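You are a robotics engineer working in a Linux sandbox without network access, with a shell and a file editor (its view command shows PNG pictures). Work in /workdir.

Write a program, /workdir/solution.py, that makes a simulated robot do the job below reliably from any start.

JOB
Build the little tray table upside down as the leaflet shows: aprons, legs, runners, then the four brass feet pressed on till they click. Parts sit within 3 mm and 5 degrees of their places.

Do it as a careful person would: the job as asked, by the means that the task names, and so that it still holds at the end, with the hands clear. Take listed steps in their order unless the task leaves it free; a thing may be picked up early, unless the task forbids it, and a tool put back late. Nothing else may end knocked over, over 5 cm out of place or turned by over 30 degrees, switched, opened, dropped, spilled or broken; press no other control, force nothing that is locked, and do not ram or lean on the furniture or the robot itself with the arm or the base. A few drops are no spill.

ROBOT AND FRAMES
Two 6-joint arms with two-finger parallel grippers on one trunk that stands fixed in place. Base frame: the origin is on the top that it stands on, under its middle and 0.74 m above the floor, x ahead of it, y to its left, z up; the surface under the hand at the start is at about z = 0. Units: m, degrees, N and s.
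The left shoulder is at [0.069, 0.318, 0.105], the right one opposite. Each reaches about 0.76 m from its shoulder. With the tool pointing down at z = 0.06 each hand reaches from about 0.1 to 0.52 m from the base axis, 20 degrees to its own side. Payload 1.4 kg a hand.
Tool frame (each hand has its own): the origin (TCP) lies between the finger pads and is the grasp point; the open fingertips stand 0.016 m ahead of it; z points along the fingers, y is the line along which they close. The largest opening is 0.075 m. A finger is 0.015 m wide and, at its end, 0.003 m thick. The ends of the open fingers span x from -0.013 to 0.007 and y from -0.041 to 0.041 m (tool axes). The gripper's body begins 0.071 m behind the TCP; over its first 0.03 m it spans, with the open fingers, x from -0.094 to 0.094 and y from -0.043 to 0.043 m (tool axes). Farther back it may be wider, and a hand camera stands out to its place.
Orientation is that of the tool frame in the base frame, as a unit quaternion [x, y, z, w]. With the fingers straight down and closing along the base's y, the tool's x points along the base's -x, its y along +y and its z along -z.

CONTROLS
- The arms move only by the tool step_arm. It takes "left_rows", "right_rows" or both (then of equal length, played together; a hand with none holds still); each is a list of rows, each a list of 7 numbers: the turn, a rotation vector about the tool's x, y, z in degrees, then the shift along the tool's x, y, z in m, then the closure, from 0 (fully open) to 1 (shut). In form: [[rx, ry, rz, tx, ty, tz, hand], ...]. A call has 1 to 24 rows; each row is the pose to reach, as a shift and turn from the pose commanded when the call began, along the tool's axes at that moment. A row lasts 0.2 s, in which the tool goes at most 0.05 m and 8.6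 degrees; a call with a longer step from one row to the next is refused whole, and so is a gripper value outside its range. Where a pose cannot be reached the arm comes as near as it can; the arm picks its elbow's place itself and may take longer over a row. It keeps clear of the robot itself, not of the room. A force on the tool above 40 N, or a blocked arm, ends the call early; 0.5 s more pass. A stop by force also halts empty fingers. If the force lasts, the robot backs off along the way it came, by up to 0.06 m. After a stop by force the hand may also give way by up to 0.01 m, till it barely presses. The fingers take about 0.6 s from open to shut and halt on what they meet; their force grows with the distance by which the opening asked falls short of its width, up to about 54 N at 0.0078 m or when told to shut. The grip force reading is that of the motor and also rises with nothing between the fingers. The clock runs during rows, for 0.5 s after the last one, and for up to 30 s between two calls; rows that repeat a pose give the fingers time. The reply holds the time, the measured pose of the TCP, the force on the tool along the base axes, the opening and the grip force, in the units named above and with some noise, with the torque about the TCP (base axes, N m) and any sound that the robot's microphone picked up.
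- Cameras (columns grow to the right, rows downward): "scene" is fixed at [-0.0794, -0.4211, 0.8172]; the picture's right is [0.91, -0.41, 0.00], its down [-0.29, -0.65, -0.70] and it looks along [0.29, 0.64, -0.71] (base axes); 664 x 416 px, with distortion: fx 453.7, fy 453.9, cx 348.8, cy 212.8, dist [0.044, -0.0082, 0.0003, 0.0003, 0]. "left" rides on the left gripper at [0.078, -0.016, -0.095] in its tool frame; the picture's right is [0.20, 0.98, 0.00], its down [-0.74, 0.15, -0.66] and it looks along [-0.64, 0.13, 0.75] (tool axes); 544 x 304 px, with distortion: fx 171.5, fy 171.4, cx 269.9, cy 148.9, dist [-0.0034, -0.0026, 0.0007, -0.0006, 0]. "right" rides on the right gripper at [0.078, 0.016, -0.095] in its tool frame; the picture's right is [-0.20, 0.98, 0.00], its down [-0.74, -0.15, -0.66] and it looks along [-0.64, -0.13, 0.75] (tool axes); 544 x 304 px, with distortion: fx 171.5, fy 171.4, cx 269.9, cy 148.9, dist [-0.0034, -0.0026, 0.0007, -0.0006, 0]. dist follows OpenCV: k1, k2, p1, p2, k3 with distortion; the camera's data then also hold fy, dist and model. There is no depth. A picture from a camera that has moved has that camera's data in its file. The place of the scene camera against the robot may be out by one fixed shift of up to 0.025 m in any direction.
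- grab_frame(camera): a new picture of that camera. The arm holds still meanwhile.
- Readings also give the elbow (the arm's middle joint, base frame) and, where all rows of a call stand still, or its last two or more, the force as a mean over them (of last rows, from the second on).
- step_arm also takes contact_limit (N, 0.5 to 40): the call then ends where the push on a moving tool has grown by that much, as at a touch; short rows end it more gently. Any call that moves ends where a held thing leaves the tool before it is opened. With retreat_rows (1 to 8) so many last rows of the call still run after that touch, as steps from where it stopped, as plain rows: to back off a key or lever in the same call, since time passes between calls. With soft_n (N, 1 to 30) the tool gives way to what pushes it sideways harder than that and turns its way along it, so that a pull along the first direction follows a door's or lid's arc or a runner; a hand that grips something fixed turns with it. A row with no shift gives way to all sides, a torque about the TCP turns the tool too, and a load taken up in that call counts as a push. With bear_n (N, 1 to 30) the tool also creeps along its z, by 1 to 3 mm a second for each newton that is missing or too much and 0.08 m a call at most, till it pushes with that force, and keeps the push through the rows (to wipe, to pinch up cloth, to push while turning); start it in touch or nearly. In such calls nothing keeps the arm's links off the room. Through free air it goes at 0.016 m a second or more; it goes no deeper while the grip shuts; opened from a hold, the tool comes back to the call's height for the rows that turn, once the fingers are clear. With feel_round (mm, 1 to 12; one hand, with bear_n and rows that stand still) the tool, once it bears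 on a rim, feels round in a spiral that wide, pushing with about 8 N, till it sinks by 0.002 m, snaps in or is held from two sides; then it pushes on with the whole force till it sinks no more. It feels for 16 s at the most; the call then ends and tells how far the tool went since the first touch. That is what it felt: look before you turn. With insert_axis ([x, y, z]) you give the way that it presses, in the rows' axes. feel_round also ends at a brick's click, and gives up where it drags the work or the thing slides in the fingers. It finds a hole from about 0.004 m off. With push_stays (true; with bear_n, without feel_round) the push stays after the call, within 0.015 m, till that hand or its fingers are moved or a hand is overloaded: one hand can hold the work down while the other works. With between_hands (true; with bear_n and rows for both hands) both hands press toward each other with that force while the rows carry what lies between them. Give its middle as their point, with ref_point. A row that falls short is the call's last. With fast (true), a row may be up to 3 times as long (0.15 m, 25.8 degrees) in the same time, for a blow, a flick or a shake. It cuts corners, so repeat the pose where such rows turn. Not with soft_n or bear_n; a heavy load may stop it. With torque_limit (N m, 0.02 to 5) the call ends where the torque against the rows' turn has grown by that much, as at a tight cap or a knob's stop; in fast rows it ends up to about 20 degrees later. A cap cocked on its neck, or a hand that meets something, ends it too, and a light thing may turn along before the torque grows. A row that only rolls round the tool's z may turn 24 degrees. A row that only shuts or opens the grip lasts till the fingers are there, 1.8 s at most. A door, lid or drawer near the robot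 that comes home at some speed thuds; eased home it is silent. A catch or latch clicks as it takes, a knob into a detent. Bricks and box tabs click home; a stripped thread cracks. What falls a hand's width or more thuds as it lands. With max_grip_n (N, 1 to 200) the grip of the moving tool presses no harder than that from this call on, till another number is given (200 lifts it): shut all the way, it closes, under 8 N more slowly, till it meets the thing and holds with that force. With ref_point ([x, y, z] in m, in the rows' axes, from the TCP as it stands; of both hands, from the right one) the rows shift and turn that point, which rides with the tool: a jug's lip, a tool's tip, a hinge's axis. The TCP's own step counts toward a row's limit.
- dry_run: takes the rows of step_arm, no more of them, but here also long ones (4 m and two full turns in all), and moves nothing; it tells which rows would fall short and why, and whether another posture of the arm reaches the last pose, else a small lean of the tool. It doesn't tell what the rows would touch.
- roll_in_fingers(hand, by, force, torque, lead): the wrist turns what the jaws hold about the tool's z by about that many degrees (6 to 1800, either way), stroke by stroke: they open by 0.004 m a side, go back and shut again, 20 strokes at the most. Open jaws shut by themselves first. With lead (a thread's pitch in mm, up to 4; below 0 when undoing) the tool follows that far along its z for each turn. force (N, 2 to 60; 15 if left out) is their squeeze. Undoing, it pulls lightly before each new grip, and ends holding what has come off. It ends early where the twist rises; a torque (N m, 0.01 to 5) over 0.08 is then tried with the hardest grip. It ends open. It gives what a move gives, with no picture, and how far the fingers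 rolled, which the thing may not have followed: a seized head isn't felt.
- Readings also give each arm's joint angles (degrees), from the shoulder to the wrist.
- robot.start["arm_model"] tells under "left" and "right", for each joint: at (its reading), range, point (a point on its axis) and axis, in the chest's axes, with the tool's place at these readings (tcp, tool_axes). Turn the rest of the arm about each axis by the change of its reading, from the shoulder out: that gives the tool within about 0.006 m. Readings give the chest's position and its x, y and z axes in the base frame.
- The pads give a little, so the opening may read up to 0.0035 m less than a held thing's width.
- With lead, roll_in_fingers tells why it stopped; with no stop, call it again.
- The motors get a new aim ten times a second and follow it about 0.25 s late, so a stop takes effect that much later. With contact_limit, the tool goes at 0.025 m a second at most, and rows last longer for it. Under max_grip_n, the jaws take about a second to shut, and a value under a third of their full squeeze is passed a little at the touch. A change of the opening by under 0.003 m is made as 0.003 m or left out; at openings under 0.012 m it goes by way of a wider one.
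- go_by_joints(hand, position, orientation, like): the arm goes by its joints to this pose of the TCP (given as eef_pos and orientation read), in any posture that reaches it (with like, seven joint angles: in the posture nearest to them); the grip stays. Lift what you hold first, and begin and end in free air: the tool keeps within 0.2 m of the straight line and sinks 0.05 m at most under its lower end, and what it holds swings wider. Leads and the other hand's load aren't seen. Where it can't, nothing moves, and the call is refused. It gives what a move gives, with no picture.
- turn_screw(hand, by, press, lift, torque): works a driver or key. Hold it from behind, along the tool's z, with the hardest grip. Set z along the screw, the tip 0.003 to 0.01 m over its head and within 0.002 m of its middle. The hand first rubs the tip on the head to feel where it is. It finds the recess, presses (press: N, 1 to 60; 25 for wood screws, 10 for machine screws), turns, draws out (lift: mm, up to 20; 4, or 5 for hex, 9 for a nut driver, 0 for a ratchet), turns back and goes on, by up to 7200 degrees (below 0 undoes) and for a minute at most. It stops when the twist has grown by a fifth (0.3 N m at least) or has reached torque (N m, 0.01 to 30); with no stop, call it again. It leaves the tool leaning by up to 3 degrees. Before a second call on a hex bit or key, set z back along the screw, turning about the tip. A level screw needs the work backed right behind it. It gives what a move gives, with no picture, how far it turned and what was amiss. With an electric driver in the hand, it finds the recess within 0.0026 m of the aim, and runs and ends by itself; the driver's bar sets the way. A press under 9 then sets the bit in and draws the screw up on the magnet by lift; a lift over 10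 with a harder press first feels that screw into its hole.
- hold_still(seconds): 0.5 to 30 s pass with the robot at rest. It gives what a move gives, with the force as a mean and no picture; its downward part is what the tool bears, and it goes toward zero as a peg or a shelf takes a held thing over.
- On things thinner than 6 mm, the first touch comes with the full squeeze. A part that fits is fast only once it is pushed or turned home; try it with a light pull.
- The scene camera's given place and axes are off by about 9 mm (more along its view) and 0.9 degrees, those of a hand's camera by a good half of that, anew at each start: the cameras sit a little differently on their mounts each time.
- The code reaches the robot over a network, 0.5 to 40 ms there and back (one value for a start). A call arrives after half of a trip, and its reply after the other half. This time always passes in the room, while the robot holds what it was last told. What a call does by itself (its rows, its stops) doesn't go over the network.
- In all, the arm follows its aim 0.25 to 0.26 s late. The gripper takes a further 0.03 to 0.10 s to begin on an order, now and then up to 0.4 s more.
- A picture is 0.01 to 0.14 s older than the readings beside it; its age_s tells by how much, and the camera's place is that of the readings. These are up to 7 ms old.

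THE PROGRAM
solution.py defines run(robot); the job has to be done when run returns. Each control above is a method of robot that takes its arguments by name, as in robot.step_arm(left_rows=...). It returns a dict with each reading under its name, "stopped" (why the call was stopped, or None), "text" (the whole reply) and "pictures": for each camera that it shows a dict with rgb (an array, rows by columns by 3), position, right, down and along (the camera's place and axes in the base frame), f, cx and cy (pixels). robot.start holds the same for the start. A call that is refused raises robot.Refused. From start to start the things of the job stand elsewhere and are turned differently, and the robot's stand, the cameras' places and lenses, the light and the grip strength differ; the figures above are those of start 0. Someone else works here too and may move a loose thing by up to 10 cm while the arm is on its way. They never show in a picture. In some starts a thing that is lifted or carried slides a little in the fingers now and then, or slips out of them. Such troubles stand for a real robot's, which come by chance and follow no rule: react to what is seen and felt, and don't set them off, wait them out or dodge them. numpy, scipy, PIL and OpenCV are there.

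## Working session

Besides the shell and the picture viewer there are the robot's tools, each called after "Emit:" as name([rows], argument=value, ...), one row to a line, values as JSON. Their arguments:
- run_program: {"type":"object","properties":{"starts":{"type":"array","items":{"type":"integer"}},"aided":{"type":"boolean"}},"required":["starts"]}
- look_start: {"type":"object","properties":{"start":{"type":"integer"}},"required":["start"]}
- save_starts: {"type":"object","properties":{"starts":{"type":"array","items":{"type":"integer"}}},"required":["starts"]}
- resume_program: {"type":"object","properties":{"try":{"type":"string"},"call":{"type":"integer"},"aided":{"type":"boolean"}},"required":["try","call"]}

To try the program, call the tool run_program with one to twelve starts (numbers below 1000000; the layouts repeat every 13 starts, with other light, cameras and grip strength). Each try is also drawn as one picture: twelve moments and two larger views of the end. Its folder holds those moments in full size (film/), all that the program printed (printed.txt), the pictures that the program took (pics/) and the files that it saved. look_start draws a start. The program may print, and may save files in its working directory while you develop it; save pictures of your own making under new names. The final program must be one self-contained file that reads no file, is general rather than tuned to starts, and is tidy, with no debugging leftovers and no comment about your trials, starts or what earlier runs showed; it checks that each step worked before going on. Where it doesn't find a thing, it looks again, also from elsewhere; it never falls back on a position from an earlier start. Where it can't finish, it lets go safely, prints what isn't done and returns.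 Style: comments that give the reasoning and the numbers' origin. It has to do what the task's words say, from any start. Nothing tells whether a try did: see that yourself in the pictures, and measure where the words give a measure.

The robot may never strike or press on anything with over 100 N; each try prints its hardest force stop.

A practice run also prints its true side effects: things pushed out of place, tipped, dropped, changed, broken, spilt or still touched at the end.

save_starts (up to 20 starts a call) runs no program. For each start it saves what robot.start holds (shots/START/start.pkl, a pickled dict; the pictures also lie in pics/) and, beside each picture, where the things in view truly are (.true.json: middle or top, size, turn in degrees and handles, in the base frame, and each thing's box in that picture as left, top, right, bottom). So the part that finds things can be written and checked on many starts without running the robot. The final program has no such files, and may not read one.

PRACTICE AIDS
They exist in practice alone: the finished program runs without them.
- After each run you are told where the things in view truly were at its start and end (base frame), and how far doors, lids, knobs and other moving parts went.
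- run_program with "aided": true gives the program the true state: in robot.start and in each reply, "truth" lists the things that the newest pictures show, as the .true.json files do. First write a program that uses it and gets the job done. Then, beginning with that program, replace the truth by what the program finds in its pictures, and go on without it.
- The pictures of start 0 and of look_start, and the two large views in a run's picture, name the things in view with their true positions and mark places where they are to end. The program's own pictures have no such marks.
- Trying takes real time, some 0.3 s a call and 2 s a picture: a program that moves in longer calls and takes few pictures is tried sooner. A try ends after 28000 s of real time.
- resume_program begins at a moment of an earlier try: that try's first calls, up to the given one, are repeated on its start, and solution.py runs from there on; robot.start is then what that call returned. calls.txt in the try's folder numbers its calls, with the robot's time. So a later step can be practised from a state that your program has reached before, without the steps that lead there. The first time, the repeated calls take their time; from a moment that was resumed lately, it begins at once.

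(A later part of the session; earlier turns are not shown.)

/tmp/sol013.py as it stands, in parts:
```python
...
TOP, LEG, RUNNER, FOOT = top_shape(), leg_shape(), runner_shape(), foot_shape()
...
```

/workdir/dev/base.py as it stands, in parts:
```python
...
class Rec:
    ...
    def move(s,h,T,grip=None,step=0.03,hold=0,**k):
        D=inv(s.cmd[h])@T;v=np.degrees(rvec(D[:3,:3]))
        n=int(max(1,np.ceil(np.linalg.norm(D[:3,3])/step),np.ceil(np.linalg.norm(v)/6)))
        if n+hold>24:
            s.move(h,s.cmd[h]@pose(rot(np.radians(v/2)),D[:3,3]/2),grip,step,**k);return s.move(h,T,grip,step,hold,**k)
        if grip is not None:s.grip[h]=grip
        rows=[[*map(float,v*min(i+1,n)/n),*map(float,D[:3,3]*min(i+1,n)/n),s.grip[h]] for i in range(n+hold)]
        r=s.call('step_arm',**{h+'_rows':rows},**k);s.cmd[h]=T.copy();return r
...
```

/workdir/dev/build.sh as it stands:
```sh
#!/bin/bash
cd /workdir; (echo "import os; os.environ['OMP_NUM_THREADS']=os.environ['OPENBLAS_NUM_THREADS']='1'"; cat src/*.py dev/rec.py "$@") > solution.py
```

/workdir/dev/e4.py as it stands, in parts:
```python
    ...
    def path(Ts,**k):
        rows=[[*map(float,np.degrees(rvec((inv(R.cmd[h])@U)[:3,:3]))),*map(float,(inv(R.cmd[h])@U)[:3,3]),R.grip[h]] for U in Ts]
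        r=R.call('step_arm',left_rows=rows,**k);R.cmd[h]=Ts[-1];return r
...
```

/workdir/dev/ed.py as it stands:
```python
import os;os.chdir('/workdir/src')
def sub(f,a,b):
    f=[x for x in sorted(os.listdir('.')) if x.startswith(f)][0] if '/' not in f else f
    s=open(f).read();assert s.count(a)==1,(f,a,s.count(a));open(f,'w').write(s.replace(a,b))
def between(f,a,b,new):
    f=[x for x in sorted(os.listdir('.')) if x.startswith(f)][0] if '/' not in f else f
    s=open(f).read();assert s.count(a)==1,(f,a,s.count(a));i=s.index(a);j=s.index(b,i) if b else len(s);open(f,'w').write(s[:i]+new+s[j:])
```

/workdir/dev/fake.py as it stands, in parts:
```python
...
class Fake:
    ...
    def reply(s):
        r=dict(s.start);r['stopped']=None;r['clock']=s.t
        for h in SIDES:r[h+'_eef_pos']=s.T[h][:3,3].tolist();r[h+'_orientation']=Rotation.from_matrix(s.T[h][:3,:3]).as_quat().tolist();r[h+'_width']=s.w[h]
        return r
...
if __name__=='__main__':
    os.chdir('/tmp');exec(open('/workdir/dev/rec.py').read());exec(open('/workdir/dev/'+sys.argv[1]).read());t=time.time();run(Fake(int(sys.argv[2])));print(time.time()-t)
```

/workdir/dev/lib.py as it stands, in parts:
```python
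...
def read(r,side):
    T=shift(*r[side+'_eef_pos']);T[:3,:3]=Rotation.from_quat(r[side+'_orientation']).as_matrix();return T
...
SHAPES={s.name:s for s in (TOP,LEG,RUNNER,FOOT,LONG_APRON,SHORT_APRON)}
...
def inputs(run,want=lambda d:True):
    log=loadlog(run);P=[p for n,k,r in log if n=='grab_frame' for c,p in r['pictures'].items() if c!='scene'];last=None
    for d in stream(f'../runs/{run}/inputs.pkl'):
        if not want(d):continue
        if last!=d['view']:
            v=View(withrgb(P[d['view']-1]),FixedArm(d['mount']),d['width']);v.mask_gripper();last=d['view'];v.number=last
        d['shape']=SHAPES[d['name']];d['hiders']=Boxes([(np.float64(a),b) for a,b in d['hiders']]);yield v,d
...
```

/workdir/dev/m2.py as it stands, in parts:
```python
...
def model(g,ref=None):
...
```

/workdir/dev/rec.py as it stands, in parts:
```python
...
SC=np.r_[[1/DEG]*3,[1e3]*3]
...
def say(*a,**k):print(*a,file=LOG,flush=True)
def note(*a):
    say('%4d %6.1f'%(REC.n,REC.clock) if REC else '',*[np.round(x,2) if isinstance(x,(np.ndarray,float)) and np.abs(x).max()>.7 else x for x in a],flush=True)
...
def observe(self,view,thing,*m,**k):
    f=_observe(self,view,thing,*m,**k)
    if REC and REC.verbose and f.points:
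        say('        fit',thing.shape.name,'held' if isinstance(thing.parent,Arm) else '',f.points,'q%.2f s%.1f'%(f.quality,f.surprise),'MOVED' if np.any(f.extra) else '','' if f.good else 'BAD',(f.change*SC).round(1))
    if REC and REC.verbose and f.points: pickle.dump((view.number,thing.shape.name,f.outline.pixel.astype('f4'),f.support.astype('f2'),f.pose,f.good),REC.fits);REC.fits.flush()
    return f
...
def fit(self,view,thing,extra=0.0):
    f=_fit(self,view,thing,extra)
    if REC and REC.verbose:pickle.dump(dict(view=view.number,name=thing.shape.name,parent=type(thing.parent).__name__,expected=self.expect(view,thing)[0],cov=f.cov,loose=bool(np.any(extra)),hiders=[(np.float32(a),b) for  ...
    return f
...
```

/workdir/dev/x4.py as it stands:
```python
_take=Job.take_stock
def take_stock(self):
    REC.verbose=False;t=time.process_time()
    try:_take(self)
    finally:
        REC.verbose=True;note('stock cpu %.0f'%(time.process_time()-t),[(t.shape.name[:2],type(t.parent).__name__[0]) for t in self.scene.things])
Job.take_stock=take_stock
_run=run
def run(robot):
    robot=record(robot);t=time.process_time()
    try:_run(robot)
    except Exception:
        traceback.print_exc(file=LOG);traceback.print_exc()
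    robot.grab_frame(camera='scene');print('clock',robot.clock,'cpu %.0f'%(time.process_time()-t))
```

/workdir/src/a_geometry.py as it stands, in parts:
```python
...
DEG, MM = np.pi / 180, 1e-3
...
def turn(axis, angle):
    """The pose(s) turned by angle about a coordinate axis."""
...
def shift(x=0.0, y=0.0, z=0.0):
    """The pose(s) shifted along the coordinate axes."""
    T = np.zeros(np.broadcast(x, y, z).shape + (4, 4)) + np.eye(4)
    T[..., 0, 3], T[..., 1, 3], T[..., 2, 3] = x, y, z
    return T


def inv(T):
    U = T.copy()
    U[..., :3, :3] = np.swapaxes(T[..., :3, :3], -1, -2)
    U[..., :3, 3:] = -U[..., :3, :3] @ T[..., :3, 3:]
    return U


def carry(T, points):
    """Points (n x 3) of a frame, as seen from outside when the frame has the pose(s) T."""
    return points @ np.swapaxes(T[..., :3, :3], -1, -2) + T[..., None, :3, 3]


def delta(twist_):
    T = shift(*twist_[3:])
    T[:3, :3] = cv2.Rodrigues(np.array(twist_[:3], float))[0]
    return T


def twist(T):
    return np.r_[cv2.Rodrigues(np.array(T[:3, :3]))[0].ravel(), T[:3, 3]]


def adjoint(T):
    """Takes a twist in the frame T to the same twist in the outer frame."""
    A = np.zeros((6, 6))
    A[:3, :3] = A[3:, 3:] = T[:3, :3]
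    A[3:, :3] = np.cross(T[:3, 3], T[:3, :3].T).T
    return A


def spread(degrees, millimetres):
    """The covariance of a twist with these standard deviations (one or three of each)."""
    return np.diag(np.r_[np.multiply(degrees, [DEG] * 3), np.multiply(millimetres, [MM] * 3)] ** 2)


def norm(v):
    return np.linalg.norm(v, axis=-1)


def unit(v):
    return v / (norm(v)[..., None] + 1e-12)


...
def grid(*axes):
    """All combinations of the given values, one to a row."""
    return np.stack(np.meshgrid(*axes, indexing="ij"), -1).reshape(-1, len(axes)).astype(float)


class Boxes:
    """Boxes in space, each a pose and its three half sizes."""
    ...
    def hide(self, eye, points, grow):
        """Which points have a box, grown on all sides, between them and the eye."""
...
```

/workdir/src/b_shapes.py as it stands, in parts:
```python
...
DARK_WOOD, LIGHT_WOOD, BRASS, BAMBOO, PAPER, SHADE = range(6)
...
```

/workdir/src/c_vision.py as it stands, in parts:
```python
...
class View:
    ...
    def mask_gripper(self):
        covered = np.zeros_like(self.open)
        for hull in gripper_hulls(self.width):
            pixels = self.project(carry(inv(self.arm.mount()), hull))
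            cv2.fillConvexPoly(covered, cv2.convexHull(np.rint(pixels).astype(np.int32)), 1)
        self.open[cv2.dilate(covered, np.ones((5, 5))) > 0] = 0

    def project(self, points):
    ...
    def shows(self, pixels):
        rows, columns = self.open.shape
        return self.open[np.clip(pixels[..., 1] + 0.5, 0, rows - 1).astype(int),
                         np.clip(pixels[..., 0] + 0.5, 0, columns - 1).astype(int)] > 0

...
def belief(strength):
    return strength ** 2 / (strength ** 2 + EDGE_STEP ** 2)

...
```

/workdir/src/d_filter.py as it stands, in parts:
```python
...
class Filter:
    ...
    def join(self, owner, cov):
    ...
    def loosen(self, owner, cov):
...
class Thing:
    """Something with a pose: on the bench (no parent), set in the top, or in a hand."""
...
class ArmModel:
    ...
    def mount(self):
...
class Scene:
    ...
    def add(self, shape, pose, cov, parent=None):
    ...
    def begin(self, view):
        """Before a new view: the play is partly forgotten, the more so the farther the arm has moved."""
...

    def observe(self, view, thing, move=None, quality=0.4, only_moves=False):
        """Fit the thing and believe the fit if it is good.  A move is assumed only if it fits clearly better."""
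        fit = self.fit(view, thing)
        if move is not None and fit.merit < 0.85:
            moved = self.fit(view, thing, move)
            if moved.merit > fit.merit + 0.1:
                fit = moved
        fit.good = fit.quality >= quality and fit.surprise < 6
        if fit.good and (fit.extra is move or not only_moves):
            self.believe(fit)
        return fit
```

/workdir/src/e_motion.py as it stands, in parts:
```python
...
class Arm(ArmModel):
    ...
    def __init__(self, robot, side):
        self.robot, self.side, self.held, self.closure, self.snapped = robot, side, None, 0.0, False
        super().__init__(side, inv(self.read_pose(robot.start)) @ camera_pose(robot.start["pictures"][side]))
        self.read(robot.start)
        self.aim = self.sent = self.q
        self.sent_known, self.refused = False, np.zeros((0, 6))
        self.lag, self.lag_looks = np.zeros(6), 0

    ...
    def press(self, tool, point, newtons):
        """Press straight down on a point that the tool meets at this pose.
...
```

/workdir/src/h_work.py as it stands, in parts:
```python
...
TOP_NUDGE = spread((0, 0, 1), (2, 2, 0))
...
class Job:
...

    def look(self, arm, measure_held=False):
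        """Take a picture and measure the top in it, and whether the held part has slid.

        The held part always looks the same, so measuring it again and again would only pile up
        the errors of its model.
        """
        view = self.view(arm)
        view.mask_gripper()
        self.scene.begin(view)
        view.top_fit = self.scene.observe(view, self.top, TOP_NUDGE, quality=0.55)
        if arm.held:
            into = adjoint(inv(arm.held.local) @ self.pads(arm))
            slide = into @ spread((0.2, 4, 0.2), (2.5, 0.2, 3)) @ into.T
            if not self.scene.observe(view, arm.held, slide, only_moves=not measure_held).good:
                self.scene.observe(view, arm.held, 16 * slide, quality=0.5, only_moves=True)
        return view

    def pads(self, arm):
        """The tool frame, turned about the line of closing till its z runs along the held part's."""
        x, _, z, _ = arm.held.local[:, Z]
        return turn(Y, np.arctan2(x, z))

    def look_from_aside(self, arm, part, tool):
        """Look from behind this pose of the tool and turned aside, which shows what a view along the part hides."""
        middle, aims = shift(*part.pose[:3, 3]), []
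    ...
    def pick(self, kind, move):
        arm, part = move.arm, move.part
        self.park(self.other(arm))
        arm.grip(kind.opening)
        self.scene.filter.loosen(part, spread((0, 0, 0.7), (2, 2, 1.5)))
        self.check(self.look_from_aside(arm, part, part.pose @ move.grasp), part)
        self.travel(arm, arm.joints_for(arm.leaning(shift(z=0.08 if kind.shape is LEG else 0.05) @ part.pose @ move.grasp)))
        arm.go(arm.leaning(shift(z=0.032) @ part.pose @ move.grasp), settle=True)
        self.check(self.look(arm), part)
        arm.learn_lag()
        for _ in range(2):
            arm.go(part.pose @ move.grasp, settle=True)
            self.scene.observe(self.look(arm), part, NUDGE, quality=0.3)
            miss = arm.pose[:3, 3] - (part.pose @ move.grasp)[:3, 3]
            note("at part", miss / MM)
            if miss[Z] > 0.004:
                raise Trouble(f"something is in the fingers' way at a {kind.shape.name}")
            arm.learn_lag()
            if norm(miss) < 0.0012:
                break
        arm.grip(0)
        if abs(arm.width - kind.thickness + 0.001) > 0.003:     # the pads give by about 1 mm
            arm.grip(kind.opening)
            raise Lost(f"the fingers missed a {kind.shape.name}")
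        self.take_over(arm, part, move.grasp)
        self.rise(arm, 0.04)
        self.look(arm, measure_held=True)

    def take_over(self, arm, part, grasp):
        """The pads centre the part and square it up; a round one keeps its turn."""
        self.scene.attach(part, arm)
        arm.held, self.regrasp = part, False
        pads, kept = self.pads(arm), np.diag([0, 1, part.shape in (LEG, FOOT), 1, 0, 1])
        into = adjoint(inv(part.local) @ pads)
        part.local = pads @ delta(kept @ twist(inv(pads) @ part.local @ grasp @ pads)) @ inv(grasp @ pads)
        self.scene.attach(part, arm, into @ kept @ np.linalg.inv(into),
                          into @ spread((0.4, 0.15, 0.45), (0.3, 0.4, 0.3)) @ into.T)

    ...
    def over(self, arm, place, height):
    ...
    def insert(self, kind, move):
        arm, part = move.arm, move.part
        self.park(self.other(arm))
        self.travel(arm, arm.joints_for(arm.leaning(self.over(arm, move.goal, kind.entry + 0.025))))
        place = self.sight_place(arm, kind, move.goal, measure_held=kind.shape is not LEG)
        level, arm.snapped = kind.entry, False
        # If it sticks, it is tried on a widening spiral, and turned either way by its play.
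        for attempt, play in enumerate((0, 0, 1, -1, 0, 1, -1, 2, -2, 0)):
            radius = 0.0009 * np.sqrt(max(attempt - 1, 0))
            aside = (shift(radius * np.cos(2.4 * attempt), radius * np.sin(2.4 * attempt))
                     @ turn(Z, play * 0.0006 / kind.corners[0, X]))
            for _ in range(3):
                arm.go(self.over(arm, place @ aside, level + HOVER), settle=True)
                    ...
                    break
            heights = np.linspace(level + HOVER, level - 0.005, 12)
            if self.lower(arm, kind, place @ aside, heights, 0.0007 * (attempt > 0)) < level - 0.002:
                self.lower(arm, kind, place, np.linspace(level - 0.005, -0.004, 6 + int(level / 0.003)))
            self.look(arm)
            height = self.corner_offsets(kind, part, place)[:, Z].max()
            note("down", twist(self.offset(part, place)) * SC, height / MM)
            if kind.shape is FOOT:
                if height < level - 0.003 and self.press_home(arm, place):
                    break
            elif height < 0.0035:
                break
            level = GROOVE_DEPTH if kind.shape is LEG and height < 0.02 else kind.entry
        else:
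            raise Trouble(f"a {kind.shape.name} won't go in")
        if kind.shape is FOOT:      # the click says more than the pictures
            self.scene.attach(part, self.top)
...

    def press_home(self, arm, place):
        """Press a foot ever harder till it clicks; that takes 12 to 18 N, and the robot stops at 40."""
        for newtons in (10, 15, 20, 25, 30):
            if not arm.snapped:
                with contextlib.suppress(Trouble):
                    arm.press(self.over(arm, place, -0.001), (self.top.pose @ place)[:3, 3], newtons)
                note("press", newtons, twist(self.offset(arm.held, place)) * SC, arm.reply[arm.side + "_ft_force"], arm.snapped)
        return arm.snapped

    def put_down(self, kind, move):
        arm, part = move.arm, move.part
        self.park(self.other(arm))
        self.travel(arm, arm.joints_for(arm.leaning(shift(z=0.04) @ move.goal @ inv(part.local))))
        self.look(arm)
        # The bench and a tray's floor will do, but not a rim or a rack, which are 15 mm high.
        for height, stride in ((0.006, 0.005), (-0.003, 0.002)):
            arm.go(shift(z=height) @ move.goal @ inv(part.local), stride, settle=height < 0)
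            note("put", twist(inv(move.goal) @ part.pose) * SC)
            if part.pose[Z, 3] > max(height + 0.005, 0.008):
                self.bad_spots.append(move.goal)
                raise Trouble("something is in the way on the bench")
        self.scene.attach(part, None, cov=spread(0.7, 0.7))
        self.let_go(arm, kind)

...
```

```bash
cd /workdir/dev; cat > /tmp/e.py <<'EOF'
import sys;sys.path.insert(0,'/workdir/dev')
from ed import *
s=open('c_vision.py').read().rstrip('\n')+'''


class Snapshot:
    """The creases of a held part as its camera saw them, to tell later whether it has slid in the pads.

    Fitting its outline anew wouldn't do, since edges in the background can pass for its own.
    """

    # Twists in the pads' frame: turns about the line of closing, shifts across, and mostly downward.
    SLIDES = grid((0,), range(-10, 11), (0,), range(-2, 3), (0,), np.arange(-12, 3.1, 0.5)) * np.repeat([DEG, MM], 3)
    ODDNESS = 0.01 * ((SLIDES / (1, 2.5 * DEG, 1, 0.8 * MM, 1, 4 * MM)) ** 2).sum(1)

    def __init__(self, view, part, pads):
        into = inv(view.arm.mount())
        eye, points = inv(into @ part.local)[:3, 3], []
        for (centre, half), axis in itertools.product(part.shape.boxes, (X, Y, Z)):
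            ticks = [np.arange(0.4 * MM - h, h, 0.7 * MM) for h in half]
            ticks[axis] = [np.copysign(half[axis], eye[axis] - centre[axis, 3])]
            points.append(carry(centre, grid(*ticks)))
        points = np.vstack(points)
        points = carry(inv(pads) @ part.local, points[~Boxes(part.shape.boxes).hide(eye, points, -0.1 * MM)])
        pixels = view.project(carry(into @ pads, points))
        chosen = np.unique(np.rint(pixels), axis=0, return_index=True)[1]
        chosen = chosen[view.shows(pixels[chosen])]
        chosen = chosen[::1 + len(chosen) // 1500]
        self.pixels, self.pads = pixels[chosen], pads
        self.rates = [view.project(carry(into @ pads @ delta(step), points[chosen])) - self.pixels
                      for step in np.eye(6) * 1e-4]
        self.pattern = self.creases(view, self.pixels[None])[0]

    @staticmethod
    def creases(view, pixels):
        """A slide moves the part up or down in the picture, so only steps that way count."""
        edges = belief(norm(cv2.Sobel(np.log(view.rgb + 8), -1, 0, 1)) / 4)
        found = cv2.remap(edges - cv2.GaussianBlur(edges, (0, 0), 2.5), np.float32(pixels), None, cv2.INTER_LINEAR)
        found *= view.shows(pixels)
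        return unit(found - found.mean(1, keepdims=True))

    def slide(self, view):
        """The part's move in the tool frame, or None.  Other light alone makes a slide match up to 0.1 better."""
        pixels = np.float32(self.pixels) + np.tensordot(np.float32(self.SLIDES * 1e4), np.float32(self.rates), 1)
        match = self.creases(view, pixels) @ self.pattern
        best, still = (match - self.ODDNESS).argmax(), self.ODDNESS.argmin()
        note("slide", match[still], match[best], self.SLIDES[best] * SC)
        if match[best] > max(match[still] + 0.13, 0.33):
            return self.pads @ delta(self.SLIDES[best]) @ inv(self.pads)
        return None


'''
open('c_vision.py','w').write(s)
sub('d_',"def observe(self, view, thing, move=None, quality=0.4, only_moves=False):","def observe(self, view, thing, move=None, quality=0.4):")
sub('d_',"if fit.good and (fit.extra is move or not only_moves):","if fit.good:")
between('h_','    def look(self, arm, measure_held=False):','    def pads(','''    def look(self, arm, measure_held=False):
        """Take a picture and measure the top in it, and whether the held part has slid.

        The held part always looks the same, so measuring it again and again would only pile up
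        the errors of its model.
        """
        view = self.view(arm)
        view.mask_gripper()
        self.scene.begin(view)
        view.top_fit = self.scene.observe(view, self.top, TOP_NUDGE, quality=0.55)
        if arm.held:
            slide = arm.snapshot.slide(view) if arm.snapshot else None
            if slide is not None:
                note("SLID", twist(slide) * SC)
                arm.held.local = slide @ arm.held.local
                into = adjoint(inv(arm.held.local) @ self.pads(arm))
                self.scene.filter.loosen(arm.held, into @ spread((0.1, 1.2, 0.1), (0.7, 0.1, 0.8)) @ into.T)
            if measure_held or slide is not None and arm.held.shape.tint == LIGHT_WOOD:
                self.scene.observe(view, arm.held)
            if measure_held or slide is not None or not arm.snapshot:
                arm.snapshot = Snapshot(view, arm.held, self.pads(arm))
        return view

''')
sub('e_',"        self.robot, self.side, self.held, self.closure, self.snapped = robot, side, None, 0.0, False\n","        self.robot, self.side, self.closure, self.snapped = robot, side, 0.0, False\n        self.held = self.snapshot = None\n")
sub('h_',"        arm.held, self.regrasp = part, False\n","        arm.held, arm.snapshot, self.regrasp = part, None, False\n")
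sub('h_',"        self.take_over(arm, part, move.grasp)\n","        self.take_over(arm, part, move.grasp)\n        self.look(arm)\n")
sub('h_',"measure_held=kind.shape is not LEG)","measure_held=kind.shape.tint == LIGHT_WOOD)")
sub('h_',"if height < level - 0.003 and self.press_home(arm, place):","if height < 0.0045 and self.press_home(arm, place):     # on the peg it stands 1 to 3 mm high")
between('h_','    def press_home(','    def put_down','''    def press_home(self, arm, place):
        """Press a foot ever harder till it clicks; that takes 12 to 26 N, and the robot stops at 40.

        The legs stand loose and tip over at 1 cm, so the aim is moved against any lean.
        """
        aside = np.zeros(2)
        for newtons in (10, 14, 18, 22, 26, 30, 33):
            with contextlib.suppress(Trouble):
                arm.press(self.over(arm, place @ shift(*aside), -0.001), (self.top.pose @ place)[:3, 3], newtons)
            offset = self.offset(arm.held, place)[:3, 3]
            note("press", newtons, twist(self.offset(arm.held, place)) * SC, arm.reply[arm.side + "_ft_force"], arm.snapped)
            if arm.snapped or norm(offset[:2]) > 0.005 or offset[Z] < -0.005:
                break
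            aside -= 0.7 * offset[:2]
        return arm.snapped

''')
EOF
python /tmp/e.py; cd /workdir; tail -5 src/c_vision.py | cat -A | tail -4; head -3 src/d_filter.py; sed -i 's/^def note(\*a):/def note(*a):\n    a=[round(float(x),2) if isinstance(x,(float,np.floating)) else x for x in a]/' dev/rec.py; cd dev; cat > w4.py <<'EOF'
from lib import *
import lib
def note(*a):out.append('%.2f>%.2f %s'%(a[1],a[2],a[3][[1,3,5]].round(1)))
lib.note=note
for run in sys.argv[1:]:
    ref=None;seen=set();out=[]
    for v,d in inputs(run,lambda d:d['parent']=='Arm' and d['name'] in SHAPES):
        if v.number in seen:continue
        seen.add(v.number)
        if ref is None or ref['name']!=d['name'] or v.number-ref['last']>1:
            if out:print(run,ref['name'],ref['view'],' | '.join(out[:5]))
            out=[];ref=dict(d,view=v.number);local=d['mount']@d['pose'];x,_,z,_=local[:,Z];t=time.time();S=Snapshot(v,Thing(d['shape'],local),turn(Y,np.arctan2(x,z)));t1=time.time()-t
        ref['last']=v.number
        if v.number!=ref['view']:
            t=time.time()
            if S.slide(v) is not None:out[-1]+='***'
    print(t1,time.time()-t)
EOF
python w4.py 014_start22 013_start18 | cut -c1-200
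```

```text
            return self.pads @ delta(self.SLIDES[best]) @ inv(self.pads)$
        return None$
$
$
# ---------------------------------------------------------------------------------- the filter

class Filter:
014_start22 long apron 35 0.68>0.68 [0. 0. 0.] | 0.64>0.64 [0. 0. 0.] | 0.63>0.63 [0. 0. 0.] | 0.59>0.60 [ 0.   0.  -0.5]
014_start22 long apron 45 0.54>0.56 [ 0.   0.  -0.5] | 0.50>0.53 [ 0.  0. -1.] | 0.49>0.53 [ 0.  0. -1.] | 0.44>0.52 [ 0.  1. -2.]
014_start22 short apron 55 0.61>0.61 [0. 0. 0.] | 0.58>0.58 [0. 0. 0.] | 0.48>0.48 [0. 0. 0.]
014_start22 short apron 63 0.20>0.40 [ 0.   0.  -3.5]*** | 0.18>0.43 [ 0.   0.  -3.5]*** | 0.16>0.35 [ 0.  0. -3.]***
014_start22 leg 71 0.45>0.45 [0. 0. 0.] | 0.43>0.43 [0. 0. 0.] | 0.44>0.44 [0. 0. 0.] | 0.37>0.37 [0. 0. 0.]
014_start22 leg 80 0.35>0.38 [1.  0.  0.5] | 0.40>0.43 [1. 0. 0.] | 0.27>0.30 [0.  0.  0.5]
014_start22 leg 89 0.50>0.53 [ 0. -1.  1.] | 0.46>0.50 [ 0. -1.  1.] | 0.40>0.42 [ 0. -1.  1.] | 0.45>0.48 [ 0. -1.  1.] | 0.30>0.31 [-1.  0.  0.]
014_start22 leg 100 0.48>0.48 [0. 0. 0.] | 0.42>0.43 [-1.  0.  1.] | 0.46>0.46 [-1.  0.  1.] | 0.34>0.38 [-1.  0.  1.]
014_start22 runner 109 0.68>0.69 [ 0.   0.  -0.5] | 0.62>0.63 [ 0.   0.  -0.5] | 0.62>0.63 [ 0.   0.  -0.5] | 0.39>0.44 [ 0.  0. -1.]
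014_start22 runner 118 0.49>0.49 [0. 0. 0.] | 0.52>0.52 [0. 0. 0.] | 0.32>0.32 [0.  0.  0.5]
014_start22 foot 126 0.59>0.64 [ 0.   0.  -0.5] | 0.51>0.54 [-1.   1.  -1.5] | 0.57>0.63 [ 0.   1.  -1.5] | 0.45>0.47 [ 0.   0.  -0.5]
014_start22 foot 134 0.63>0.64 [1. 0. 0.] | 0.64>0.66 [-2.   0.  -0.5] | 0.49>0.51 [-2.   0.  -0.5]
014_start22 foot 170 0.65>0.69 [-1.   0.  -0.5] | 0.59>0.60 [-1.   0.  -0.5] | 0.29>0.34 [ 0.  -1.  -0.5]
0.01053166389465332 0.05839943885803223
013_start18 long apron 24 0.58>0.58 [0. 0. 0.] | 0.49>0.49 [0. 0. 0.] | 0.55>0.57 [ 1.  0. -1.] | 0.50>0.50 [0. 0. 0.]
013_start18 long apron 33 0.18>0.52 [3.  0.  1.5]*** | 0.19>0.45 [1. 1. 2.]*** | 0.02>0.40 [1. 1. 2.]***
013_start18 short apron 41 0.30>0.31 [ 0.   0.  -0.5] | 0.43>0.43 [-1.   0.   0.5] | 0.41>0.41 [-1.   0.   0.5] | 0.37>0.37 [-1.   0.   0.5]
013_start18 short apron 50 0.62>0.62 [0. 0. 0.] | 0.61>0.62 [-1.  0.  0.] | 0.46>0.47 [ 0.   0.  -0.5]
0.02126336097717285 0.11252856254577637
```

```bash
cd /workdir; bash dev/build.sh dev/x4.py; ls runs/014_start22
```

```text
calls.txt
film
film.png
fits.pkl
inputs.pkl
log.pkl
log.txt
pics
printed.txt
solution.py
```

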